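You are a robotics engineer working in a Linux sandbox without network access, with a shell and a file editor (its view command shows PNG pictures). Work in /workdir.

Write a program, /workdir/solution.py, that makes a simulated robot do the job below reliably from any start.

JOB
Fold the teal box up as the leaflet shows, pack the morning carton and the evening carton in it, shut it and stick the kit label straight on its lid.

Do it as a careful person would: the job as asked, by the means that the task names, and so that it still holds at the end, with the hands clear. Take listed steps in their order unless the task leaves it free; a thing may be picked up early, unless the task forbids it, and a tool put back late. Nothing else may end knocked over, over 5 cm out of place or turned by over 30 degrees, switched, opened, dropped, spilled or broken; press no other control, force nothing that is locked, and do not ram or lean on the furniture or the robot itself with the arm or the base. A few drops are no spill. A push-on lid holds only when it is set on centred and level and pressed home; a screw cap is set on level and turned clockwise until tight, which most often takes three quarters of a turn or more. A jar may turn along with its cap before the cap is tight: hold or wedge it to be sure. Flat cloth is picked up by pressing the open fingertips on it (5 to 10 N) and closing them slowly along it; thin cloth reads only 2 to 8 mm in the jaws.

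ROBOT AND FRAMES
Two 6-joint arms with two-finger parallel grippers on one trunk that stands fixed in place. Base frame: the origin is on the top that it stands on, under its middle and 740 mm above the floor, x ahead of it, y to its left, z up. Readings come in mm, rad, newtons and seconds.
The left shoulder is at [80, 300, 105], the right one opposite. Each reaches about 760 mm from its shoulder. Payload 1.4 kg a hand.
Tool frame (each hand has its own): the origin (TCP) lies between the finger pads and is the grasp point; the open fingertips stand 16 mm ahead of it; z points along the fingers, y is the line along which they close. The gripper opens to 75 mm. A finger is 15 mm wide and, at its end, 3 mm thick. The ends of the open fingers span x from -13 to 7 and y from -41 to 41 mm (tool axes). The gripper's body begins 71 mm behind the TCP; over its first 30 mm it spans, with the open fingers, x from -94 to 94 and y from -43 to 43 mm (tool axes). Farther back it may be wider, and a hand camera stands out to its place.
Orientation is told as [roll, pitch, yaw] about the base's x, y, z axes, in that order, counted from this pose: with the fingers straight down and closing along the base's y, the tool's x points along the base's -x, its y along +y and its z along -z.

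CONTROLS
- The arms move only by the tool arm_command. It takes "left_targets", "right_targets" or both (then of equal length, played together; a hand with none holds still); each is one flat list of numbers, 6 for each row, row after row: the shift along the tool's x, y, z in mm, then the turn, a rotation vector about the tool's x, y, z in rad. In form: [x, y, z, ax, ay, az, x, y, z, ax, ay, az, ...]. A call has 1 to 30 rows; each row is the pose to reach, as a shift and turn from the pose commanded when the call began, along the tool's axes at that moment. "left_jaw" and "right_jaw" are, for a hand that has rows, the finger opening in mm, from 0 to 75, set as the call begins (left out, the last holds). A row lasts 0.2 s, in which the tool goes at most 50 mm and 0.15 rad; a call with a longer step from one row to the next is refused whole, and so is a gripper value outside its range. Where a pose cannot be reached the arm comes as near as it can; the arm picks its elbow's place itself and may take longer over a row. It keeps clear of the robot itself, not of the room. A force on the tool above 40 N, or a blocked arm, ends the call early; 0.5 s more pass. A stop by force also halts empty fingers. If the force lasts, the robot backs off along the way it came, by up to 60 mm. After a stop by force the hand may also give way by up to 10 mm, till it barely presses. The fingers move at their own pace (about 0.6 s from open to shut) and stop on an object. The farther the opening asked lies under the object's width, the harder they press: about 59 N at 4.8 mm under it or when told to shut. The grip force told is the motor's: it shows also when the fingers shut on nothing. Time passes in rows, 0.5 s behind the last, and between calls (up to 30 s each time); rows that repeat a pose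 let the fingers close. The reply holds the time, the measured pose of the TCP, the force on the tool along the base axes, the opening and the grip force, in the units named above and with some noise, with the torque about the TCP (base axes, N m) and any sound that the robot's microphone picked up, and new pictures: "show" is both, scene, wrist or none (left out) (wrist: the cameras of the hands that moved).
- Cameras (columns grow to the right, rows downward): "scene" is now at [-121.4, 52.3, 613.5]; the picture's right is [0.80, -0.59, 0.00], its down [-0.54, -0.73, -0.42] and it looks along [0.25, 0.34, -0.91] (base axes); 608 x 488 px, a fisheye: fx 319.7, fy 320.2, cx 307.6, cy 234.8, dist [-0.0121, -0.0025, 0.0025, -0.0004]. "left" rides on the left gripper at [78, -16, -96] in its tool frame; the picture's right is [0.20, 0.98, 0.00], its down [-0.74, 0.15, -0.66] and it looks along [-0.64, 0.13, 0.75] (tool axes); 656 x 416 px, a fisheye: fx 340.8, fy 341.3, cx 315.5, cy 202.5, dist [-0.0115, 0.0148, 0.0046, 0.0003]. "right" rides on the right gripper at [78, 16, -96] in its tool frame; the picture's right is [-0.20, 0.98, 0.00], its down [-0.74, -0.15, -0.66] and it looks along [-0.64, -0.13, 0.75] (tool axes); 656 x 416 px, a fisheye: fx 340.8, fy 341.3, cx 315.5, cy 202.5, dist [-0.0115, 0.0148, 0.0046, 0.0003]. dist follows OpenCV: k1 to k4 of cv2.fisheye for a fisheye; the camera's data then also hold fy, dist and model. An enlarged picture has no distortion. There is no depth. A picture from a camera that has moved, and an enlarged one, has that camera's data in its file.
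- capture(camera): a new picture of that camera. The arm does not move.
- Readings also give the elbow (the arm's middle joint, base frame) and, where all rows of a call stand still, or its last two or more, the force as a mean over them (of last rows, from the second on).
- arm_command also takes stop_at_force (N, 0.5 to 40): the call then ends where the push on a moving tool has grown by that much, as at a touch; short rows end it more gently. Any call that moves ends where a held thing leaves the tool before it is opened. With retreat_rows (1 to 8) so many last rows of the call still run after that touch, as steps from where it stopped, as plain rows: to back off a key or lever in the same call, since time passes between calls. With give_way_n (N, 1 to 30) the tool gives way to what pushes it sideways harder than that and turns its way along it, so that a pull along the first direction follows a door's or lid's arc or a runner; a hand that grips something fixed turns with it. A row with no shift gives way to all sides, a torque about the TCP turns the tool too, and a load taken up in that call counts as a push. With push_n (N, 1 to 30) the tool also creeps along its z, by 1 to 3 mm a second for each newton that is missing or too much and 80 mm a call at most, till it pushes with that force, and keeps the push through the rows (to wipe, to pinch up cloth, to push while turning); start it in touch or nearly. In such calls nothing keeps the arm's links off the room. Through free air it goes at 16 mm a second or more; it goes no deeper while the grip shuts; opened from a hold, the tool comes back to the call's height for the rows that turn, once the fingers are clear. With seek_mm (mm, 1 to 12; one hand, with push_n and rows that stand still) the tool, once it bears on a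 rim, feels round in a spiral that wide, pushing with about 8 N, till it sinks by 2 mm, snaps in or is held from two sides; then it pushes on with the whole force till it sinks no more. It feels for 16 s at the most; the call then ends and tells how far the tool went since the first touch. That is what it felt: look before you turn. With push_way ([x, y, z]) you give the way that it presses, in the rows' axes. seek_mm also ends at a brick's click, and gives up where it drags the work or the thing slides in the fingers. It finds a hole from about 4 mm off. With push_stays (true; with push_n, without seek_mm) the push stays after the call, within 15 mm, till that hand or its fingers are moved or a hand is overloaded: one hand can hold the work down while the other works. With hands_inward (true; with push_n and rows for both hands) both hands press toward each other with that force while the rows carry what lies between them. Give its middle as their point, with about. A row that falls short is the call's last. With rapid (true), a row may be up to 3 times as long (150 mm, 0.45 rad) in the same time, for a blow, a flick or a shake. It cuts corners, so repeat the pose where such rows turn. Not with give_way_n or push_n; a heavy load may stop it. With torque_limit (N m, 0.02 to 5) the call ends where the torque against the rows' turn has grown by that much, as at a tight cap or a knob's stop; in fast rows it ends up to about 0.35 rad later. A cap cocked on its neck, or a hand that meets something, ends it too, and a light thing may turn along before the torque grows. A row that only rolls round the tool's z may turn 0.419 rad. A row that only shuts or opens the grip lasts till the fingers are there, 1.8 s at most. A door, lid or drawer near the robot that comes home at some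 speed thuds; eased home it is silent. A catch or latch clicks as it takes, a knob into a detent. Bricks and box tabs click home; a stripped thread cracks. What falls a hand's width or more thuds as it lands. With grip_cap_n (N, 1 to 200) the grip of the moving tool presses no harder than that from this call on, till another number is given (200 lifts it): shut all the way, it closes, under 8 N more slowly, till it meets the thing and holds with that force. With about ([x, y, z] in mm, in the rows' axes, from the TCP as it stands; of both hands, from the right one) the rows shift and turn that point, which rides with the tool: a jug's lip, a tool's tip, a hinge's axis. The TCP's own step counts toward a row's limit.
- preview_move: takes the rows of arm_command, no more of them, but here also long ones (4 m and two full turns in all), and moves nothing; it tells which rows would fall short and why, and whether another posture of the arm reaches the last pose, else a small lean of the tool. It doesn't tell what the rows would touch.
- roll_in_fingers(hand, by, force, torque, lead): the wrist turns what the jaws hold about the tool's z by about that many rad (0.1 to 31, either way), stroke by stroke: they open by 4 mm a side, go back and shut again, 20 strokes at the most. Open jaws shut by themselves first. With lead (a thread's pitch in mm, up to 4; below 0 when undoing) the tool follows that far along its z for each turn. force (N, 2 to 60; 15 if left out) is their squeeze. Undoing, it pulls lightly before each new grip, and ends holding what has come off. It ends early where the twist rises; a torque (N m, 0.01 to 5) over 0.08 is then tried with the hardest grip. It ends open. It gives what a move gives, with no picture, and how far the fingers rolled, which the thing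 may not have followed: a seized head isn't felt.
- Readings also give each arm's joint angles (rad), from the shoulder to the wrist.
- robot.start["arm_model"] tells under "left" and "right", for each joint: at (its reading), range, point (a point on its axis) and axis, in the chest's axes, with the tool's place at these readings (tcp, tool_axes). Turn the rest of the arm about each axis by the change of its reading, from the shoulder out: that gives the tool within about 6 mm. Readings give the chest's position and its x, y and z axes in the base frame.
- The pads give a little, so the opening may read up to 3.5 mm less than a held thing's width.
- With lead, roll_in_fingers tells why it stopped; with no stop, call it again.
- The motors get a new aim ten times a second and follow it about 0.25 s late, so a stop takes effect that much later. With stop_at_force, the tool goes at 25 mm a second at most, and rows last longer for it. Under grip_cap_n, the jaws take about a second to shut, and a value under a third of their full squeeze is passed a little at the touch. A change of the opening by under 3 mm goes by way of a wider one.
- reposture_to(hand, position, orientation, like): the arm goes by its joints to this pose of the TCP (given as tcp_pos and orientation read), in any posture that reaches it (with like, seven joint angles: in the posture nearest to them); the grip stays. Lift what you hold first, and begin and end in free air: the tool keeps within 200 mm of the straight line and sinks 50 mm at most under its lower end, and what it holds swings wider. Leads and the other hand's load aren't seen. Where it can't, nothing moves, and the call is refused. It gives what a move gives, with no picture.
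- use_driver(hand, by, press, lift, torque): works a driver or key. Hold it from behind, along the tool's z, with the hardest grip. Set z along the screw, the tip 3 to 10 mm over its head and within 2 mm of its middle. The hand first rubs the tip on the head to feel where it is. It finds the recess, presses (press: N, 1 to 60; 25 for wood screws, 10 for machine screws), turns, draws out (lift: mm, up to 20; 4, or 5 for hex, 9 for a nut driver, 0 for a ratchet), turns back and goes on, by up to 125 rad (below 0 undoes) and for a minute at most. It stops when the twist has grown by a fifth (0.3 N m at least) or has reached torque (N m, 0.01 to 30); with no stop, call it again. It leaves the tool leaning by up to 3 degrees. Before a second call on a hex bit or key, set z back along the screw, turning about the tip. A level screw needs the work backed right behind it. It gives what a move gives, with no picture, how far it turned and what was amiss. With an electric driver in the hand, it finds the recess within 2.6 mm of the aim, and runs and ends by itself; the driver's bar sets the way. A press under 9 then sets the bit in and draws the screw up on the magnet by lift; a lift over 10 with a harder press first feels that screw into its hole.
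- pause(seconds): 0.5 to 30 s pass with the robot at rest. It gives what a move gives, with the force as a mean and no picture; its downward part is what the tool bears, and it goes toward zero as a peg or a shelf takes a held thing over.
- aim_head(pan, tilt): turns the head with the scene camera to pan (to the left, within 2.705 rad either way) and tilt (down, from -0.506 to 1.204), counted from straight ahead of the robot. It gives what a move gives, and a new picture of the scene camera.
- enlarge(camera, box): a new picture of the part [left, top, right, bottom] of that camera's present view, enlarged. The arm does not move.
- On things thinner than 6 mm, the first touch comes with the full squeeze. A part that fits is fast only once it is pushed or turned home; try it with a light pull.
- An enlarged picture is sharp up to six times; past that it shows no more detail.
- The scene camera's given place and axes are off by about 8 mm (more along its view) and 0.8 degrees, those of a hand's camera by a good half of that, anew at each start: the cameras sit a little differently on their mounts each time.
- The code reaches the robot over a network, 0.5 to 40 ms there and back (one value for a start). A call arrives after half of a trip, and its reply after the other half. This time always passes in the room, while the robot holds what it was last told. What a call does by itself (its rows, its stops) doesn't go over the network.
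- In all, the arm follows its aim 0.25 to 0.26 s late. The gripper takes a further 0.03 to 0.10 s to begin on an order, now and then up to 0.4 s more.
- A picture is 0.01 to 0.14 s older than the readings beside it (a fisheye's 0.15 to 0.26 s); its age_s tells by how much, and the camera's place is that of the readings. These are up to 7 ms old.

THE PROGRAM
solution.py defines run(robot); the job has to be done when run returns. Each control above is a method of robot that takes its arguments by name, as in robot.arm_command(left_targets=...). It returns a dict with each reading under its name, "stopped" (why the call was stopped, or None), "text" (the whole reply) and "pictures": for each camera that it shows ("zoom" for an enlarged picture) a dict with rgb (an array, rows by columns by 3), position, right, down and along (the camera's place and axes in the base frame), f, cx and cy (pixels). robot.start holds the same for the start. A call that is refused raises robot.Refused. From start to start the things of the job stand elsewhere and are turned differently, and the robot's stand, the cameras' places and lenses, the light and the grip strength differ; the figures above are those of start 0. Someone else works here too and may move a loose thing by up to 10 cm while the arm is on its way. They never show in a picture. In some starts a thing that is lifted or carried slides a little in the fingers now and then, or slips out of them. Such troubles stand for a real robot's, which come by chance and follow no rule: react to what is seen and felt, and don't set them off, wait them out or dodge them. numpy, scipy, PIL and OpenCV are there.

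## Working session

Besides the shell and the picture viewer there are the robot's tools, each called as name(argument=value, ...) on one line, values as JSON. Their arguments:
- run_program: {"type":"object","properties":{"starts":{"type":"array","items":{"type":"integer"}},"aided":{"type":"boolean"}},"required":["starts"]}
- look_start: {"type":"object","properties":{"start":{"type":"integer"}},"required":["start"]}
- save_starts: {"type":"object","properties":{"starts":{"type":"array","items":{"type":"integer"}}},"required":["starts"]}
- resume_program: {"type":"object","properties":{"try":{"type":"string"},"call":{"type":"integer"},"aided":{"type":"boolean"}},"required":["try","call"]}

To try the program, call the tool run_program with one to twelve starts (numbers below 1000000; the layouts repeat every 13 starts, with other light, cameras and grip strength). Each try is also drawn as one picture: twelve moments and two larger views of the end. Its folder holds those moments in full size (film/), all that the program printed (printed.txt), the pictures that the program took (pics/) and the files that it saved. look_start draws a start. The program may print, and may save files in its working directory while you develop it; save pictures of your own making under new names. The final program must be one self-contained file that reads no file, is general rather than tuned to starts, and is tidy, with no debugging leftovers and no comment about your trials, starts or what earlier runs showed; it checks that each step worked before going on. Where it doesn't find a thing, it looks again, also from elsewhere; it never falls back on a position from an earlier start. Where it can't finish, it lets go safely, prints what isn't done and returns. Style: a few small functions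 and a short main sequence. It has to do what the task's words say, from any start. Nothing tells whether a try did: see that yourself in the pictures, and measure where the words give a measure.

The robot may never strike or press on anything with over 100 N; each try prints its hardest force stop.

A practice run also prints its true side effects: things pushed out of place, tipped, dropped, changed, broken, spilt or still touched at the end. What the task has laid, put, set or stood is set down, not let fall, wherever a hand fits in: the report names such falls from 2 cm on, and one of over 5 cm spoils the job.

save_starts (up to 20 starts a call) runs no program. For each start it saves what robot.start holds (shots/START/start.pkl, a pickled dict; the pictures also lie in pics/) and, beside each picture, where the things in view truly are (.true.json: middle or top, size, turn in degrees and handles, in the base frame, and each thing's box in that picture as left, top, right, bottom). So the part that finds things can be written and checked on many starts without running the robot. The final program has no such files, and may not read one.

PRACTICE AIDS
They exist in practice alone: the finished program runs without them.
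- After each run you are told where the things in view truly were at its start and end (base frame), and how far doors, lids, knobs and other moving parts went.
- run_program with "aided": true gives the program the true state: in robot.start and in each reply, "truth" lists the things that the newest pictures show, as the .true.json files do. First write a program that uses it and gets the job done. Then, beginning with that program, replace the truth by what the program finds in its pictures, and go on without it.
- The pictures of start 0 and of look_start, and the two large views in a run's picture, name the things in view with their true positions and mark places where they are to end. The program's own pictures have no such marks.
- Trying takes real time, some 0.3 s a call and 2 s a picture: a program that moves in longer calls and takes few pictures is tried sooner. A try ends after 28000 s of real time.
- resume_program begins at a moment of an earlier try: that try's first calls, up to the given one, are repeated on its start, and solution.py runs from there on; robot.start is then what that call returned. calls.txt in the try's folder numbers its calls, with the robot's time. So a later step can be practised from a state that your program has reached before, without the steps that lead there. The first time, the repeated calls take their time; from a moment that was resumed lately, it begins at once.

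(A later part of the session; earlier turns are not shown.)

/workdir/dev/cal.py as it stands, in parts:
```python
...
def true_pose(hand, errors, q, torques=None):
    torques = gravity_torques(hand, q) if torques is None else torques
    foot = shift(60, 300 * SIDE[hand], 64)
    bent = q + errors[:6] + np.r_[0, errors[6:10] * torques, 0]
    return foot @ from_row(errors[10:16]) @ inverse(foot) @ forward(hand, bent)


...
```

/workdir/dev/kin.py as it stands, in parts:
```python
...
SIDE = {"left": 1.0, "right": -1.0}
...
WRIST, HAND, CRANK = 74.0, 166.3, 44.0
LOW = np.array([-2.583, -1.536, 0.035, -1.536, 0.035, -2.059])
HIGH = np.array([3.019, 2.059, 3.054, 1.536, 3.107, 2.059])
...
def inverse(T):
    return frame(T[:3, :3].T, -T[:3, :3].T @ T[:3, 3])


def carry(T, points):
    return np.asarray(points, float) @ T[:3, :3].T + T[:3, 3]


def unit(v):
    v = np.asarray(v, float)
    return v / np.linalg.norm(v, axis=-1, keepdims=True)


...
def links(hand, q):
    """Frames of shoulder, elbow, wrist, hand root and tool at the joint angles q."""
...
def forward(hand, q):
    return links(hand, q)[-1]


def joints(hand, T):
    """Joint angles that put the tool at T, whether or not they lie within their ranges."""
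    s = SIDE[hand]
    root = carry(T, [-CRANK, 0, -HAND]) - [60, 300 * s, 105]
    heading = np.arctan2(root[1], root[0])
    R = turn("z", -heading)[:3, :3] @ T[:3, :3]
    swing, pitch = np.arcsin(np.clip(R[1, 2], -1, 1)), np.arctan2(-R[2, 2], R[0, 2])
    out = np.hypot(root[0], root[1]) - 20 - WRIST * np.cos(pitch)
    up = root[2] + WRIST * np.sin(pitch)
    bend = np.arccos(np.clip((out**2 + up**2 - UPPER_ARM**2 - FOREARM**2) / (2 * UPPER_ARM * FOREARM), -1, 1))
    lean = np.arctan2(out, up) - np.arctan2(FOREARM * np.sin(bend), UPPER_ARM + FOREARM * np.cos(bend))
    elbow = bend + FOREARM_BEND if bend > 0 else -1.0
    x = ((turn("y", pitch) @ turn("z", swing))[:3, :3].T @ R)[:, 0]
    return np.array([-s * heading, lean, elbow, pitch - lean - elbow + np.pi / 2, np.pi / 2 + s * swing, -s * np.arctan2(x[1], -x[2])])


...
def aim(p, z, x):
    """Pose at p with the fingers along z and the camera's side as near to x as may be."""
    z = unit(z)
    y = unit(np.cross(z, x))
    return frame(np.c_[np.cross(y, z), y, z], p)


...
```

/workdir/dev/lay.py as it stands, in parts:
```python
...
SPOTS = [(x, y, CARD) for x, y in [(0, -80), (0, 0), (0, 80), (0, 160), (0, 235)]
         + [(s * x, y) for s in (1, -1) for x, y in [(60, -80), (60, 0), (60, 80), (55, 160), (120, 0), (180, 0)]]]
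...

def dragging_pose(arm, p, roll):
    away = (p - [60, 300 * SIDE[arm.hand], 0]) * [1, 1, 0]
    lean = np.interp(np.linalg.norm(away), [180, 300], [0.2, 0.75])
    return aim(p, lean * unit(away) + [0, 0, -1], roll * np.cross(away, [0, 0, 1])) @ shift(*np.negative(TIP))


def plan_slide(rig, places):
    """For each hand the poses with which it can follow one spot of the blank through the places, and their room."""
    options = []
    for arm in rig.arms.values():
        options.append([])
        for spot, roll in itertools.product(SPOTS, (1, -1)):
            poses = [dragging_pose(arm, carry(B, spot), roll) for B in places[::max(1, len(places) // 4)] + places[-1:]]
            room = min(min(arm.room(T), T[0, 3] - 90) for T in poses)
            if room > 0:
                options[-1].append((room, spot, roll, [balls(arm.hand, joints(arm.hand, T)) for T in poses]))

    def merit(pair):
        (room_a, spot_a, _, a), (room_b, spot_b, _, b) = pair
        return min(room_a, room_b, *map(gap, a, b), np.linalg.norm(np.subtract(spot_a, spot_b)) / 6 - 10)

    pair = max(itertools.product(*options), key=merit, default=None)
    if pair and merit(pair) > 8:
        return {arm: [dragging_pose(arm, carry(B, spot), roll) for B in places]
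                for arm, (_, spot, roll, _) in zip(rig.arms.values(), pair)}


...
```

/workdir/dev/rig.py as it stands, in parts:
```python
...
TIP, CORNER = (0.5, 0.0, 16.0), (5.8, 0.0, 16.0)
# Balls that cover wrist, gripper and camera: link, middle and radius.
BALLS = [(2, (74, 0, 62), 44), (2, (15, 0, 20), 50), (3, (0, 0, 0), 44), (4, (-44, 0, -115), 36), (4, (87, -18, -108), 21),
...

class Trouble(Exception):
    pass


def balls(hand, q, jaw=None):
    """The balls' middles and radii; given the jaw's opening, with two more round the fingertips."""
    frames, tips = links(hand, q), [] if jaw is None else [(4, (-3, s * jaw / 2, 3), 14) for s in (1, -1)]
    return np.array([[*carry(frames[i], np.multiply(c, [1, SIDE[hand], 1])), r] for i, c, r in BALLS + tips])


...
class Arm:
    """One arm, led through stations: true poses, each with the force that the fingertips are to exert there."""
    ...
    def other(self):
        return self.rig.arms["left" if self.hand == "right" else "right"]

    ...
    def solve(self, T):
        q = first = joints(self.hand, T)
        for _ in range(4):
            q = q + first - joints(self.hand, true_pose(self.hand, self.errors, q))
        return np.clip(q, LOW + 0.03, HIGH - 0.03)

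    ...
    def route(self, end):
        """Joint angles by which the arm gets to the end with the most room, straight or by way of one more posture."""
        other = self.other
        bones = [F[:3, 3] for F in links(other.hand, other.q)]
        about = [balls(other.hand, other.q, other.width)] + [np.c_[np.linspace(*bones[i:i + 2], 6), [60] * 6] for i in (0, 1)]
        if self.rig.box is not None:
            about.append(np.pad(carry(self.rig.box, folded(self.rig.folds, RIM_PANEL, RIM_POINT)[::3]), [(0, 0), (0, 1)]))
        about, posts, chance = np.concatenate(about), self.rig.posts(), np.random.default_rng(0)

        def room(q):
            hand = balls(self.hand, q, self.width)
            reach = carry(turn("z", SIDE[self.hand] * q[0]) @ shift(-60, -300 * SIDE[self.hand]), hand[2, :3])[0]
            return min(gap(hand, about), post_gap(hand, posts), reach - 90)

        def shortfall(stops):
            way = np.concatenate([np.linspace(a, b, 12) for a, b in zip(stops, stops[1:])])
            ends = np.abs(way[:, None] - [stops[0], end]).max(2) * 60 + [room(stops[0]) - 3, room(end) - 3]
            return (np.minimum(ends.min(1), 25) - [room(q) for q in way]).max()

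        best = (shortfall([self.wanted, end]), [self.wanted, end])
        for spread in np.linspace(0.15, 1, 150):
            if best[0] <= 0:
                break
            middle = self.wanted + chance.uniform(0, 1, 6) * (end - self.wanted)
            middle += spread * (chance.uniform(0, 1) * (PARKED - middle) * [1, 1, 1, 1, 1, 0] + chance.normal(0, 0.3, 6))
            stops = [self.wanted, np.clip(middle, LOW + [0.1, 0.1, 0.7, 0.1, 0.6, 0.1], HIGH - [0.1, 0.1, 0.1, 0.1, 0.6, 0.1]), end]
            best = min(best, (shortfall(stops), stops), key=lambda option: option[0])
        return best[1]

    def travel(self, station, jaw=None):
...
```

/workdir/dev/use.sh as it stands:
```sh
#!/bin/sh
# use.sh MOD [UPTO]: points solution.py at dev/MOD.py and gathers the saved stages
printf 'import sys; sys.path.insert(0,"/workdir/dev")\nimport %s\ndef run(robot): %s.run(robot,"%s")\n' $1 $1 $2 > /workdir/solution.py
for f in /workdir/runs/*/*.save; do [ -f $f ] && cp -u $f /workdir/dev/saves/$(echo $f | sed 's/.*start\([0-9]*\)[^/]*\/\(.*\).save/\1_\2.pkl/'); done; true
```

```bash
cd /workdir/dev; python3 - <<'E'
s=open('lay.py').read()
s=s.replace('''def dragging_pose(arm, p, roll):
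    away = (p - [60, 300 * SIDE[arm.hand], 0]) * [1, 1, 0]
    lean = np.interp(np.linalg.norm(away), [180, 300], [0.2, 0.75])
    return aim(p, lean * unit(away) + [0, 0, -1]''','''def dragging_pose(arm, p, lean, roll):
    away = unit((p - [60, 300 * SIDE[arm.hand], 0]) * [1, 1, 0])
    return aim(p, lean * away + [0, 0, -1]''')
s=s.replace('''        for spot, roll in itertools.product(SPOTS, (1, -1)):
            poses = [dragging_pose(arm, carry(B, spot), roll) for''','''        for spot, *stance in itertools.product(SPOTS, (0.75, 0.4), (1, -1)):
            poses = [dragging_pose(arm, carry(B, spot), *stance) for''')
s=s.replace("options[-1].append((room, spot, roll, [","options[-1].append((room, spot, stance, [")
s=s.replace("if room > 0:","if room > 8:")
s=s.replace('''        return min(room_a, room_b, *map(gap, a, b), np.linalg.norm(np.subtract(spot_a, spot_b)) / 6 - 10)
''','''        return min(2 * room_a, 2 * room_b, *map(gap, a, b), np.linalg.norm(np.subtract(spot_a, spot_b)) / 6 - 8)
''')
s=s.replace("[dragging_pose(arm, carry(B, spot), roll) for B in places]\n                for arm, (_, spot, roll, _)","[dragging_pose(arm, carry(B, spot), *stance) for B in places]\n                for arm, (_, spot, stance, _)")
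open('lay.py','w').write(s)
E
time python3 fake.py main all
```

```text
0 calls 36 time 100 box [240.  160.   -1.6]
1 calls 28 time 74 box [ 220.  -150.    -1.6]
2 calls 36 time 105 box [ 235.  -190.    -1.6]
3 calls 28 time 68 box [235.  130.   -1.6]
4 calls 12 time 27 box [ 120.  -110.    -1.6]
5 [37] touch: Rm6/table -63, Rmot/table -61, Rw4/table -60, Rm5/table -58, Rpla/table -51, Rcam/table -42, Rf-2/table -39
5 [38] slid: ARMS Lfo/Rfo -78
5 [41] survey: ARMS Lw4/Rfo -65, ARMS Lm6/Rw4 -62, ARMS Lfo/Rfo -59, ARMS Lmo/Rm5 -41, ARMS Lpl/Rmo -36, ARMS Lca/Rm6 -23, ARMS Lca/Rm5 -19
5 calls 41 time 136 box [230.  100.   -1.6]
6 calls 12 time 34 box [120.  -80.   -1.6]
7 [32] touch: ARMS Lfo/Rfo -21, ARMS Lfo/Rw4 -14
7 [33] slid: ARMS Lfo/Rfo 2.9
7 calls 36 time 101 box [215.   60.   -1.6]
8 calls 36 time 107 box [ 230.  -230.    -1.6]
9 [29] survey: Lpla/table -45, Lf-2/table -33, Lf-3/table -33, Lf+4/table -32, Lf+2/table -32, Llum/table -32, ARMS Lm5/Rup -31
9 calls 29 time 85 box [ 237.  -140.    -1.6]
10 [8] touch: ARMS Lfo/Rfo -43, ARMS Lw4/Rel -24
10 [9] slid: ARMS Lm5/Rup -39, ARMS Lw4/Rup -37, ARMS Lfo/Rfo -36
10 [17] touch: ARMS Lfo/Rfo -81, ARMS Lw4/Rfo -48, ARMS Lf+/Rpl -21, ARMS Lpl/Rpl -11
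10 [18] slid: ARMS Lfo/Rfo -73
10 [21] survey: ARMS Lfo/Rfo -17, ARMS Lw4/Rfo -2
10 [26] touch: ARMS Lfo/Rfo -73, ARMS Lw4/Rfo -29
10 [27] slid: ARMS Lfo/Rfo -81, ARMS Lw4/Rfo -15
10 [30] survey: ARMS Lw4/Rfo -34, ARMS Lw4/Rel -13
10 calls 38 time 120 box [240.    0.   -1.6]
11 calls 12 time 27 box [120.  -80.   -1.6]
12 calls 36 time 97 box [235.  100.   -1.6]
real	0m41.475s
user	0m41.224s
sys	0m0.081s
```

```bash
cd /workdir/dev; python3 - <<'E'
s=open('lay.py').read()
s=s.replace("*map(gap, a, b), np.linalg.norm(np.subtract(spot_a, spot_b)) / 6 - 8)","*map(gap, a, b), np.linalg.norm(np.subtract(spot_a, spot_b)) / 6 - 8,\n                   *(30 + (left[0, 1] - right[0, 1]) / 3 for left, right in zip(a, b)))")
open('lay.py','w').write(s)
s=open('rig.py').read()
a=s.index('# Balls that');b=s.index('class Trouble')
s=s[:a]+'''# Balls that cover fingers, wrist, camera, gripper and arm: link, middle and radius.
BALLS = [(4, (-18, 0, -28), 26), (3, (0, 0, 0), 44), (2, (74, 0, 62), 44), (2, (15, 0, 20), 50), (4, (87, -18, -108), 21),
         (4, (-44, 0, -115), 36), *((4, (x, y, -74), 29) for x in (-77, -11) for y in (-25, 25)),
         *((1, (x, 0, 60), 40) for x in (60, 105, 150, 195)), (1, (0, 0, 0), 55), (0, (0, 0, 190), 45)]


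'''+s[b:]
s=s.replace('''        other = self.other
        bones = [F[:3, 3] for F in links(other.hand, other.q)]
        about = [balls(other.hand, other.q, other.width)] + [np.c_[np.linspace(*bones[i:i + 2], 6), [60] * 6] for i in (0, 1)]
''','''        about = [balls(self.other.hand, self.other.q, self.other.width)]
''').replace("hand[2, :3])[0]","hand[1, :3])[0]")
s=s.replace("        return best[1]\n","        if best[0] > 25:\n            raise Trouble(f\"the {self.hand} arm finds no free way\")\n        return best[1]\n")
open('rig.py','w').write(s)
E
time python3 fake.py main all
```

```text
0 calls 36 time 98 box [240.  160.   -1.6]
1 calls 28 time 74 box [ 220.  -150.    -1.6]
2 calls 36 time 96 box [ 235.  -190.    -1.6]
3 calls 28 time 70 box [235.  130.   -1.6]
4 calls 12 time 32 box [ 120.  -110.    -1.6]
5 calls 36 time 98 box [230.  100.   -1.6]
6 calls 12 time 34 box [120.  -80.   -1.6]
7 calls 36 time 99 box [215.   60.   -1.6]
8 calls 36 time 107 box [ 230.  -230.    -1.6]
9 [37] survey: Lpla/table -45, Lf-2/table -33, Lf-3/table -33, Lf+4/table -32, Llum/table -32, Lf+2/table -32, ARMS Lm5/Rup -31
9 calls 37 time 106 box [ 237.  -140.    -1.6]
10 calls 36 time 100 box [240.    0.   -1.6]
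11 calls 12 time 28 box [120.  -80.   -1.6]
12 calls 36 time 95 box [235.  100.   -1.6]
real	0m45.329s
user	0m45.012s
sys	0m0.102s
```

```bash
cd /workdir/dev; sed -i 's/LOW = np.array(\[-2.583, -1.536, 0.035,/LOW = np.array([-2.583, -1.536, 0.45,/' kin.py; sed -i 's/LOW + \[0.1, 0.1, 0.7,/LOW + [0.1, 0.1, 0.3,/' rig.py; python3 fake.py main 9,8,2,0,10; cat > /tmp/d2.py <<'E'
import sys; sys.path.insert(0,'/workdir/dev')
import runpy, rig, numpy as np, lay, main
class V: pass
rig.Arm.look=lambda a: V()
lay.sight_blank=lambda *a: None
lay.sight_fingertips=lambda *a: None
lay.fit_errors=lambda s,t,B: ({h:rig.ERROR_MEAN for h in rig.SIDE},B,0)
main.cal=lay.calibrate
sys.argv=['fake.py','main','0,8,4,9,10']
runpy.run_path('/workdir/dev/fake.py',run_name='__main__')
E
python3 /tmp/d2.py; sh use.sh main back
```

```text
9 [37] survey: Lm6/table -64, Lm5/table -58, Lmot/table -57, Lpla/table -54, Llum/table -38, Lf+2/table -38, Lf-4/table -35
9 calls 37 time 105 box [ 237.  -140.    -1.6]
8 calls 36 time 107 box [ 230.  -230.    -1.6]
2 calls 36 time 96 box [ 235.  -190.    -1.6]
0 calls 36 time 98 box [240.  160.   -1.6]
10 calls 36 time 100 box [240.    0.   -1.6]
0 calls 62 time 148 box [240.  160.   -1.6]
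8 [47] sights 0 tips 0: Lw4/table -64, Lm6/table -63, Lmot/table -58, Lm5/table -55, Lpla/table -54, Lf-2/table -40, Lf+2/table -39
8 calls 62 time 157 box [ 230.  -230.    -1.6]
4 calls 38 time 80 box [ 120.  -110.    -1.6]
9 [37] survey: Lm6/table -64, Lm5/table -58, Lmot/table -57, Lpla/table -54, Llum/table -38, Lf+2/table -38, Lf-4/table -35
9 [51] sights 0 tips 0: LIMIT left J1 0.03, LIMIT left J6 0.032, LIMIT left J4 0.035, Lf+0/pole 1.3
9 calls 66 time 173 box [ 237.  -140.    -1.6]
10 calls 62 time 150 box [240.    0.   -1.6]
```

```bash
cd /workdir/dev; sed -i 's/LOW = np.array(\[-2.583, -1.536, 0.45,/LOW = np.array([-2.583, -1.536, 0.6,/; s/elbow = bend + FOREARM_BEND if bend > 0 else -1.0/elbow = bend + FOREARM_BEND/' kin.py; python3 - <<'E'
s=open('rig.py').read()
s=s.replace('''        q = first = joints(self.hand, T)
        for _ in range(4):
            q = q + first - joints(self.hand, true_pose(self.hand, self.errors, q))
''','''        q = joints(self.hand, T)
        for _ in range(4):
            q = joints(self.hand, T @ inverse(true_pose(self.hand, self.errors, q)) @ forward(self.hand, q))
''').replace("LOW + [0.1, 0.1, 0.3,","LOW + [0.1, 0.1, 0.1,")
open('rig.py','w').write(s)
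E
python3 /tmp/d2.py
```

```text
0 calls 62 time 148 box [240.  160.   -1.6]
8 [36] survey: LIMIT left J3 0.052
8 [47] sights 0 tips 0: LIMIT left J4 0.03
8 calls 62 time 155 box [ 230.  -230.    -1.6]
4 calls 38 time 80 box [ 120.  -110.    -1.6]
9 [47] sights 0 tips 0: LIMIT left J4 0.03
9 calls 62 time 142 box [ 237.  -140.    -1.6]
10 calls 62 time 150 box [240.    0.   -1.6]
```

run_program(starts=[10,0,8,4], aided=true)

```text
start 10: the program crashed; ended at 156 s after 63 calls; force stops 0; side effects: none; picture: runs/013_start10/film.png
truly, at the start (base frame, mm): teal box middle [262.0, -20.0, 2.0], turned 93.0 degrees; morning carton middle [205.0, -449.0, 9.0], turned 78.0 degrees; teal box inside top [258.0, -20.0, 3.0], turned 93.0 degrees; evening carton middle [261.0, -321.0, 9.0], turned 141.0 degrees; kit label middle [266.0, 375.0, 75.0], turned 127.0 degrees; label feeder middle [234.0, 351.0, 38.0], turned 127.0 degrees; teal box left inner wall middle [273.0, -202.0, 2.0], turned to -0.0 degrees (shut 90.0, open 0.0); teal box left wall top middle [271.0, -170.0, 2.0], turned to -0.0 degrees (shut 90.0, open 0.0); teal box left front ear middle [348.0, -122.0, 2.0], turned to -0.0 degrees (shut 90.0, open 0.0); teal box right inner wall middle [251.0, 163.0, 2.0], turned to -0.0 degrees (shut 90.0, open 0.0); teal box left outer wall middle [269.0, -138.0, 2.0], turned to -0.0 degrees (shut 90.0, open 0.0); teal box right front ear middle [335.0, 92.0, 2.0], turned to -0.0 degrees (shut 90.0, open 0.0); teal box right wall top middle [253.0, 131.0, 2.0], turned to -0.0 degrees (shut 90.0, open 0.0); teal box right outer wall middle [255.0, 98.0, 2.0], turned to -0.0 degrees (shut 90.0, open 0.0); teal box left back ear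 middle [189.0, -132.0, 2.0], turned to 0.0 degrees (shut 90.0, open 0.0); teal box front wall middle [342.0, -15.0, 2.0], turned to 0.0 degrees (shut 90.0, open 0.0)
truly, at the end (base frame, mm): teal box middle [247.0, 4.0, 2.0], turned -86.0 degrees; morning carton middle [205.0, -449.0, 9.0], turned 78.0 degrees; teal box inside top [251.0, 4.0, 4.0], turned -86.0 degrees; evening carton middle [261.0, -321.0, 9.0], turned 141.0 degrees; teal box left outer wall middle [238.0, 122.0, 3.0], turned to -0.0 degrees (shut 90.0, open 0.0); teal box left back ear middle [318.0, 117.0, 3.0], turned to 1.1 degrees (shut 90.0, open 0.0); teal box left front ear middle [160.0, 105.0, 3.0], turned to 0.8 degrees (shut 90.0, open 0.0); teal box left wall top middle [236.0, 154.0, 3.0], turned to 0.4 degrees (shut 90.0, open 0.0); teal box back wall middle [328.0, 10.0, 2.0], turned to -1.3 degrees (shut 90.0, open 0.0); teal box front wall middle [166.0, -2.0, 2.0], turned to 0.7 degrees (shut 90.0, open 0.0); teal box left inner wall middle [234.0, 186.0, 3.0], turned to -0.0 degrees (shut 90.0, open 0.0); teal box left lid wing middle [400.0, 113.0, 1.0], turned to 1.2 degrees (shut 90.0, open 0.0); teal box lid middle [407.0, 15.0, 0.0], turned to -1.7 degrees (shut 90.0, open 0.0); teal box right outer wall middle [255.0, -114.0, 2.0], turned to 0.3 degrees (shut 90.0, open 0.0); teal box right back ear middle [333.0, -98.0, 3.0], turned to 1.2 degrees (shut 90.0, open 0.0); teal box right front ear middle [175.0, -109.0, 2.0], turned to 1.3 degrees (shut 90.0, open 0.0)
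truly, parts that move: teal box left inner wall turns from 90 (shut) to 0 (open) degrees: -0 at the start, -0 to -0 on the way, -0 at the end; teal box left wall top turns from 90 (shut) to 0 (open) degrees: -0 at the start, -0 to 0.4 on the way, 0.4 at the end; teal box left front ear turns from 90 (shut) to 0 (open) degrees: -0 at the start, -0 to 0.8 on the way, 0.8 at the end; teal box right inner wall turns from 90 (shut) to 0 (open) degrees: -0 at the start, -4.5 to 0.2 on the way, -0.1 at the end; teal box left outer wall turns from 90 (shut) to 0 (open) degrees: -0 at the start, -0 to 0.8 on the way, -0 at the end; teal box right front ear turns from 90 (shut) to 0 (open) degrees: -0 at the start, -0 to 1.3 on the way, 1.3 at the end; teal box right wall top turns from 90 (shut) to 0 (open) degrees: -0 at the start, -6.5 to 0.2 on the way, 0.1 at the end; teal box right outer wall turns from 90 (shut) to 0 (open) degrees: -0 at the start, -3.1 to 0.3 on the way, 0.3 at the end
Traceback (most recent call last):
  File "solution.py", line 3, in run
    def run(robot): main.run(robot,"back")
                    ~~~~~~~~^^^^^^^^^^^^^^
  File "/workdir/dev/main.py", line 6, in run
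    staged(robot,[('lay',lay_out),('cal',cal),('back',lambda r:0)],upto)
    ~~~~~~^^^^^^^^^^^^^^^^^^^^^^^^^^^^^^^^^^^^^^^^^^^^^^^^^^^^^^^^^^^^^^
  File "/workdir/dev/lab.py", line 66, in staged
    f(rig)
    ~^^^^^
  File "/workdir/dev/main.py", line 4, in cal
    if not rig.fake: calibrate(rig)
                     ~~~~~~~~~^^^^^
  File "/workdir/dev/lay.py", line 115, in calibrate
    view = arm.look()
  File "/workdir/dev/rig.py", line 171, in look
    view = View(self.rig.call("capture", camera=self.hand)["pictures"][self.hand])
                ~~~~~~~~~~~~~^^^^^^^^^^^^^^^^^^^^^^^^^^^^^
  File "/workdir/dev/rig.py", line 187, in call
    arm.hear(self.state)
    ~~~~~~~~^^^^^^^^^^^^
  File "/workdir/dev/rig.py", line 46, in hear
    self.read = rpy_pose(state[self.hand + "_tcp_pos"], state[self.hand + "_orientation"])
                         ~~~~~^^^^^^^^^^^^^^^^^^^^^^^^
KeyError: 'left_tcp_pos'

start 0: the program crashed; ended at 22 s after 10 calls; force stops 1, the hardest at 40 N; side effects: tk box front is still touched; picture: runs/013_start0/film.png
truly, at the start (base frame, mm): teal box middle [231.0, 252.0, 2.0], turned 76.0 degrees; morning carton middle [290.0, -126.0, 9.0], turned 3.0 degrees; teal box inside top [227.0, 253.0, 3.0], turned 76.0 degrees; evening carton middle [86.0, -130.0, 9.0], turned -33.0 degrees; kit label middle [52.0, 531.0, 75.0], turned 52.0 degrees; teal box right front ear middle [335.0, 337.0, 2.0], turned to -0.0 degrees (shut 90.0, open 0.0); teal box front wall middle [310.0, 233.0, 2.0], turned to 0.0 degrees (shut 90.0, open 0.0); teal box right outer wall middle [260.0, 367.0, 2.0], turned to -0.0 degrees (shut 90.0, open 0.0); teal box right wall top middle [268.0, 399.0, 2.0], turned to -0.0 degrees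 (shut 90.0, open 0.0); teal box right inner wall middle [276.0, 430.0, 2.0], turned to -0.0 degrees (shut 90.0, open 0.0); teal box left front ear middle [282.0, 129.0, 2.0], turned to -0.0 degrees (shut 90.0, open 0.0); teal box right back ear middle [180.0, 376.0, 2.0], turned to 0.0 degrees (shut 90.0, open 0.0); teal box back wall middle [153.0, 272.0, 2.0], turned to -0.0 degrees (shut 90.0, open 0.0); teal box left outer wall middle [203.0, 138.0, 2.0], turned to -0.0 degrees (shut 90.0, open 0.0); teal box left wall top middle [194.0, 106.0, 2.0], turned to -0.0 degrees (shut 90.0, open 0.0); teal box left back ear middle [128.0, 168.0, 2.0], turned to 0.0 degrees (shut 90.0, open 0.0)
truly, at the end (base frame, mm): teal box middle [232.0, 255.0, 2.0], turned 83.0 degrees; morning carton middle [290.0, -126.0, 9.0], turned 3.0 degrees; teal box inside top [228.0, 256.0, 3.0], turned 83.0 degrees; evening carton middle [86.0, -130.0, 9.0], turned -33.0 degrees; teal box right front ear middle [324.0, 352.0, 2.0], turned to 0.1 degrees (shut 90.0, open 0.0); teal box left inner wall middle [210.0, 74.0, 2.0], turned to 0.1 degrees (shut 90.0, open 0.0); teal box left wall top middle [214.0, 105.0, 2.0], turned to -0.1 degrees (shut 90.0, open 0.0); teal box front wall middle [312.0, 245.0, 2.0], turned to 0.0 degrees (shut 90.0, open 0.0); teal box right outer wall middle [246.0, 372.0, 2.0], turned to 0.0 degrees (shut 90.0, open 0.0); teal box left front ear middle [298.0, 139.0, 2.0], turned to 0.0 degrees (shut 90.0, open 0.0); teal box left outer wall middle [218.0, 138.0, 2.0], turned to 0.0 degrees (shut 90.0, open 0.0); teal box right wall top middle [250.0, 405.0, 2.0], turned to -0.0 degrees (shut 90.0, open 0.0); teal box right inner wall middle [254.0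, 437.0, 2.0], turned to -0.0 degrees (shut 90.0, open 0.0); teal box right back ear middle [166.0, 371.0, 2.0], turned to 0.0 degrees (shut 90.0, open 0.0); teal box back wall middle [151.0, 265.0, 2.0], turned to -0.0 degrees (shut 90.0, open 0.0); teal box left back ear middle [140.0, 158.0, 2.0], turned to 0.0 degrees (shut 90.0, open 0.0)
truly, parts that move: teal box right front ear turns from 90 (shut) to 0 (open) degrees: -0 at the start, -0 to 0.1 on the way, 0.1 at the end; teal box front wall turns from 90 (shut) to 0 (open) degrees: 0 at the start, 0 to 0 on the way, 0 at the end; teal box right outer wall turns from 90 (shut) to 0 (open) degrees: -0 at the start, -0 to -0 on the way, 0 at the end; teal box right wall top turns from 90 (shut) to 0 (open) degrees: -0 at the start, -0 to -0 on the way, -0 at the end; teal box right inner wall turns from 90 (shut) to 0 (open) degrees: -0 at the start, -0 to -0 on the way, -0 at the end; teal box left front ear turns from 90 (shut) to 0 (open) degrees: -0 at the start, -0 to -0 on the way, 0 at the end; teal box right back ear turns from 90 (shut) to 0 (open) degrees: 0 at the start, 0 to 0 on the way, 0 at the end; teal box back wall turns from 90 (shut) to 0 (open) degrees: -0 at the start, -0 to -0 on the way, -0 at the end
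Traceback (most recent call last):
  File "solution.py", line 3, in run
    def run(robot): main.run(robot,"back")
                    ~~~~~~~~^^^^^^^^^^^^^^
  File "/workdir/dev/main.py", line 6, in run
    staged(robot,[('lay',lay_out),('cal',cal),('back',lambda r:0)],upto)
    ~~~~~~^^^^^^^^^^^^^^^^^^^^^^^^^^^^^^^^^^^^^^^^^^^^^^^^^^^^^^^^^^^^^^
  File "/workdir/dev/lab.py", line 66, in staged
    f(rig)
    ~^^^^^
  File "/workdir/dev/lay.py", line 100, in lay_out
    slide(rig, next_place(rig, goal))
    ~~~~~^^^^^^^^^^^^^^^^^^^^^^^^^^^^
  File "/workdir/dev/lay.py", line 85, in slide
    rig.together(stations, step=40)
    ~~~~~~~~~~~~^^^^^^^^^^^^^^^^^^^
  File "/workdir/dev/rig.py", line 210, in together
    self.play({arm: arm.way(stations(arm), step) for arm in self.arms.values()}, jaw)
    ~~~~~~~~~^^^^^^^^^^^^^^^^^^^^^^^^^^^^^^^^^^^^^^^^^^^^^^^^^^^^^^^^^^^^^^^^^^^^^^^^
  File "/workdir/dev/rig.py", line 207, in play
    raise Trouble(self.state["stopped"] or "a pose was out of reach")
rig.Trouble: stopped in row 12 (right hand): the force on the tool passed its limit at 40 N (the readings are from after the stop); the commanded pose is now the measured one

start 8: the program crashed; ended at 320 s after 112 calls; force stops 0; side effects: none; picture: runs/013_start8/film.png
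truly, at the start (base frame, mm): teal box middle [219.0, -226.0, 2.0], turned 103.0 degrees; morning carton middle [17.0, -433.0, 9.0], turned -9.0 degrees; teal box inside top [215.0, -227.0, 3.0], turned 103.0 degrees; evening carton middle [87.0, -522.0, 9.0], turned 150.0 degrees; kit label middle [242.0, 86.0, 75.0], turned 81.0 degrees; teal box left front ear middle [320.0, -312.0, 2.0], turned to -0.0 degrees (shut 90.0, open 0.0); teal box front wall middle [297.0, -208.0, 2.0], turned to 0.0 degrees (shut 90.0, open 0.0); teal box left outer wall middle [245.0, -341.0, 2.0], turned to -0.0 degrees (shut 90.0, open 0.0); teal box left wall top middle [253.0, -373.0, 2.0], turned to -0.0 degrees (shut 90.0, open 0.0); teal box left inner wall middle [260.0, -404.0, 2.0], turned to -0.0 degrees (shut 90.0, open 0.0); teal box right front ear middle [272.0, -103.0, 2.0], turned to -0.0 degrees (shut 90.0, open 0.0); teal box back wall middle [140.0, -244.0, 2.0], turned to -0.0 degrees (shut 90.0, open 0.0); label feeder middle [202.0, 92.0, 38.0], turned 81.0 degrees; teal box right outer wall middle [192.0, -111.0, 2.0], turned to -0.0 degrees (shut 90.0, open 0.0); teal box right wall top middle [185.0, -79.0, 2.0], turned to -0.0 degrees (shut 90.0, open 0.0); teal box left lid wing middle [84.0, -358.0, 2.0], turned to 0.0 degrees (shut 90.0, open 0.0)
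truly, at the end (base frame, mm): teal box middle [228.0, -253.0, 3.0], turned -54.0 degrees; morning carton middle [16.0, -433.0, 9.0], turned -8.0 degrees; teal box inside top [232.0, -251.0, 4.0], turned -54.0 degrees; evening carton middle [87.0, -522.0, 9.0], turned 150.0 degrees; kit label middle [242.0, 86.0, 75.0], turned 81.0 degrees; teal box right wall top middle [318.0, -375.0, 2.0], turned to 0.0 degrees (shut 90.0, open 0.0); teal box right inner wall middle [337.0, -401.0, 2.0], turned to -0.1 degrees (shut 90.0, open 0.0); teal box right outer wall middle [298.0, -349.0, 2.0], turned to 0.8 degrees (shut 90.0, open 0.0); teal box right front ear middle [228.0, -387.0, 2.0], turned to 1.0 degrees (shut 90.0, open 0.0); teal box right back ear middle [356.0, -293.0, 1.0], turned to 0.1 degrees (shut 90.0, open 0.0); teal box right lid wing middle [416.0, -238.0, 0.0], turned to 0.1 degrees (shut 90.0, open 0.0); teal box front wall middle [163.0, -301.0, 3.0], turned to -0.6 degrees (shut 90.0, open 0.0); teal box back wall middle [294.0, -206.0, 2.0], turned to -0.5 degrees (shut 90.0, open 0.0); teal box lid middle [358.0, -159.0, 1.0], turned to -0.2 degrees (shut 90.0, open 0.0); teal box left outer wall middle [159.0, -158.0, 3.0], turned to -0.8 degrees (shut 90.0, open 0.0); teal box left back ear middle [229.0, -120.0, 3.0], turned to 0.2 degrees (shut 90.0, open 0.0)
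truly, parts that move: teal box left front ear turns from 90 (shut) to 0 (open) degrees: -0 at the start, -1.2 to 0.3 on the way, -1.2 at the end; teal box front wall turns from 90 (shut) to 0 (open) degrees: 0 at the start, -0.6 to 0.1 on the way, -0.6 at the end; teal box left outer wall turns from 90 (shut) to 0 (open) degrees: -0 at the start, -1 to 0.1 on the way, -0.8 at the end; teal box left wall top turns from 90 (shut) to 0 (open) degrees: -0 at the start, -1 to -0 on the way, -1 at the end; teal box left inner wall turns from 90 (shut) to 0 (open) degrees: -0 at the start, -1 to -0 on the way, -1 at the end; teal box right front ear turns from 90 (shut) to 0 (open) degrees: -0 at the start, -1.8 to 1.1 on the way, 1 at the end; teal box back wall turns from 90 (shut) to 0 (open) degrees: -0 at the start, -1.3 to 2.1 on the way, -0.5 at the end; teal box right outer wall turns from 90 (shut) to 0 (open) degrees: -0 at the start, -9.7 to 1.2 on the way, 0.8 at the end
Traceback (most recent call last):
  File "solution.py", line 3, in run
    def run(robot): main.run(robot,"back")
                    ~~~~~~~~^^^^^^^^^^^^^^
  File "/workdir/dev/main.py", line 6, in run
    staged(robot,[('lay',lay_out),('cal',cal),('back',lambda r:0)],upto)
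    ~~~~~~^^^^^^^^^^^^^^^^^^^^^^^^^^^^^^^^^^^^^^^^^^^^^^^^^^^^^^^^^^^^^^
  File "/workdir/dev/lab.py", line 66, in staged
    f(rig)
    ~^^^^^
  File "/workdir/dev/lay.py", line 101, in lay_out
    raise Trouble("the flat box could not be brought between the arms")
rig.Trouble: the flat box could not be brought between the arms

start 4: the program crashed; ended at 134 s after 54 calls; force stops 0; side effects: none; picture: runs/013_start4/film.png
truly, at the start (base frame, mm): teal box middle [133.0, -89.0, 2.0], turned -75.0 degrees; morning carton middle [34.0, 162.0, 9.0], turned -162.0 degrees; teal box inside top [137.0, -88.0, 3.0], turned -75.0 degrees; evening carton middle [225.0, 220.0, 9.0], turned -73.0 degrees; kit label middle [243.0, -424.0, 75.0], turned -94.0 degrees; label feeder middle [283.0, -427.0, 38.0], turned -94.0 degrees; teal box right lid wing middle [314.0, -143.0, 2.0], turned to 0.0 degrees (shut 90.0, open 0.0); teal box right back ear middle [238.0, -173.0, 2.0], turned to 0.0 degrees (shut 90.0, open 0.0); teal box right inner wall middle [180.0, -266.0, 2.0], turned to -0.0 degrees (shut 90.0, open 0.0); teal box right wall top middle [172.0, -235.0, 2.0], turned to -0.0 degrees (shut 90.0, open 0.0); teal box right outer wall middle [163.0, -203.0, 2.0], turned to -0.0 degrees (shut 90.0, open 0.0); teal box tuck flap middle [362.0, -29.0, 2.0], turned to -0.0 degrees (shut 90.0, open 0.0); teal box lid middle [288.0, -48.0, 2.0], turned to -0.0 degrees (shut 90.0, open 0.0); teal box left lid wing middle [264.0, 47.0, 2.0], turned to 0.0 degrees (shut 90.0, open 0.0); box leaflet middle [503.0, -2.0, 133.0], turned -87.0 degrees; teal box back wall middle [212.0, -68.0, 2.0], turned to -0.0 degrees (shut 90.0, open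 0.0)
truly, at the end (base frame, mm): teal box middle [127.0, -112.0, 2.0], turned -86.0 degrees; morning carton middle [34.0, 162.0, 9.0], turned -162.0 degrees; teal box inside top [131.0, -111.0, 3.0], turned -86.0 degrees; evening carton middle [225.0, 220.0, 9.0], turned -73.0 degrees; kit label middle [243.0, -424.0, 75.0], turned -94.0 degrees; teal box back wall middle [208.0, -106.0, 2.0], turned to 0.0 degrees (shut 90.0, open 0.0); teal box lid middle [287.0, -100.0, 2.0], turned to -0.0 degrees (shut 90.0, open 0.0); teal box left back ear middle [198.0, 1.0, 2.0], turned to 0.2 degrees (shut 90.0, open 0.0); teal box left lid wing middle [280.0, -2.0, 2.0], turned to 0.2 degrees (shut 90.0, open 0.0); teal box tuck flap middle [362.0, -95.0, 2.0], turned to 0.0 degrees (shut 90.0, open 0.0); teal box right lid wing middle [294.0, -198.0, 2.0], turned to 0.1 degrees (shut 90.0, open 0.0); teal box left outer wall middle [118.0, 6.0, 2.0], turned to 0.0 degrees (shut 90.0, open 0.0); teal box right back ear middle [214.0, -213.0, 2.0], turned to 0.0 degrees (shut 90.0, open 0.0); teal box left wall top middle [116.0, 39.0, 2.0], turned to -0.1 degrees (shut 90.0, open 0.0); label feeder middle [283.0, -427.0, 38.0], turned -94.0 degrees; teal box right outer wall middle [135.0, -229.0, 2.0], turned to 0.0 degrees (shut 90.0, open 0.0)
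truly, parts that move: teal box right lid wing turns from 90 (shut) to 0 (open) degrees: 0 at the start, 0 to 0.1 on the way, 0.1 at the end; teal box right back ear turns from 90 (shut) to 0 (open) degrees: 0 at the start, 0 to 0 on the way, 0 at the end; teal box right inner wall turns from 90 (shut) to 0 (open) degrees: -0 at the start, -0 to -0 on the way, 0 at the end; teal box right wall top turns from 90 (shut) to 0 (open) degrees: -0 at the start, -0 to -0 on the way, 0 at the end; teal box right outer wall turns from 90 (shut) to 0 (open) degrees: -0 at the start, -0 to 0.1 on the way, 0 at the end; teal box tuck flap turns from 90 (shut) to 0 (open) degrees: -0 at the start, -0 to 0.1 on the way, 0 at the end; teal box lid turns from 90 (shut) to 0 (open) degrees: -0 at the start, -0.1 to -0 on the way, -0 at the end; teal box left lid wing turns from 90 (shut) to 0 (open) degrees: 0 at the start, 0 to 0.2 on the way, 0.2 at the end
Traceback (most recent call last):
  File "solution.py", line 3, in run
    def run(robot): main.run(robot,"back")
                    ~~~~~~~~^^^^^^^^^^^^^^
  File "/workdir/dev/main.py", line 6, in run
    staged(robot,[('lay',lay_out),('cal',cal),('back',lambda r:0)],upto)
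    ~~~~~~^^^^^^^^^^^^^^^^^^^^^^^^^^^^^^^^^^^^^^^^^^^^^^^^^^^^^^^^^^^^^^
  File "/workdir/dev/lab.py", line 66, in staged
    f(rig)
    ~^^^^^
  File "/workdir/dev/main.py", line 4, in cal
    if not rig.fake: calibrate(rig)
                     ~~~~~~~~~^^^^^
  File "/workdir/dev/lay.py", line 115, in calibrate
    view = arm.look()
  File "/workdir/dev/rig.py", line 171, in look
    view = View(self.rig.call("capture", camera=self.hand)["pictures"][self.hand])
                ~~~~~~~~~~~~~^^^^^^^^^^^^^^^^^^^^^^^^^^^^^
  File "/workdir/dev/rig.py", line 187, in call
    arm.hear(self.state)
    ~~~~~~~~^^^^^^^^^^^^
  File "/workdir/dev/rig.py", line 46, in hear
    self.read = rpy_pose(state[self.hand + "_tcp_pos"], state[self.hand + "_orientation"])
                         ~~~~~^^^^^^^^^^^^^^^^^^^^^^^^
KeyError: 'left_tcp_pos'
```

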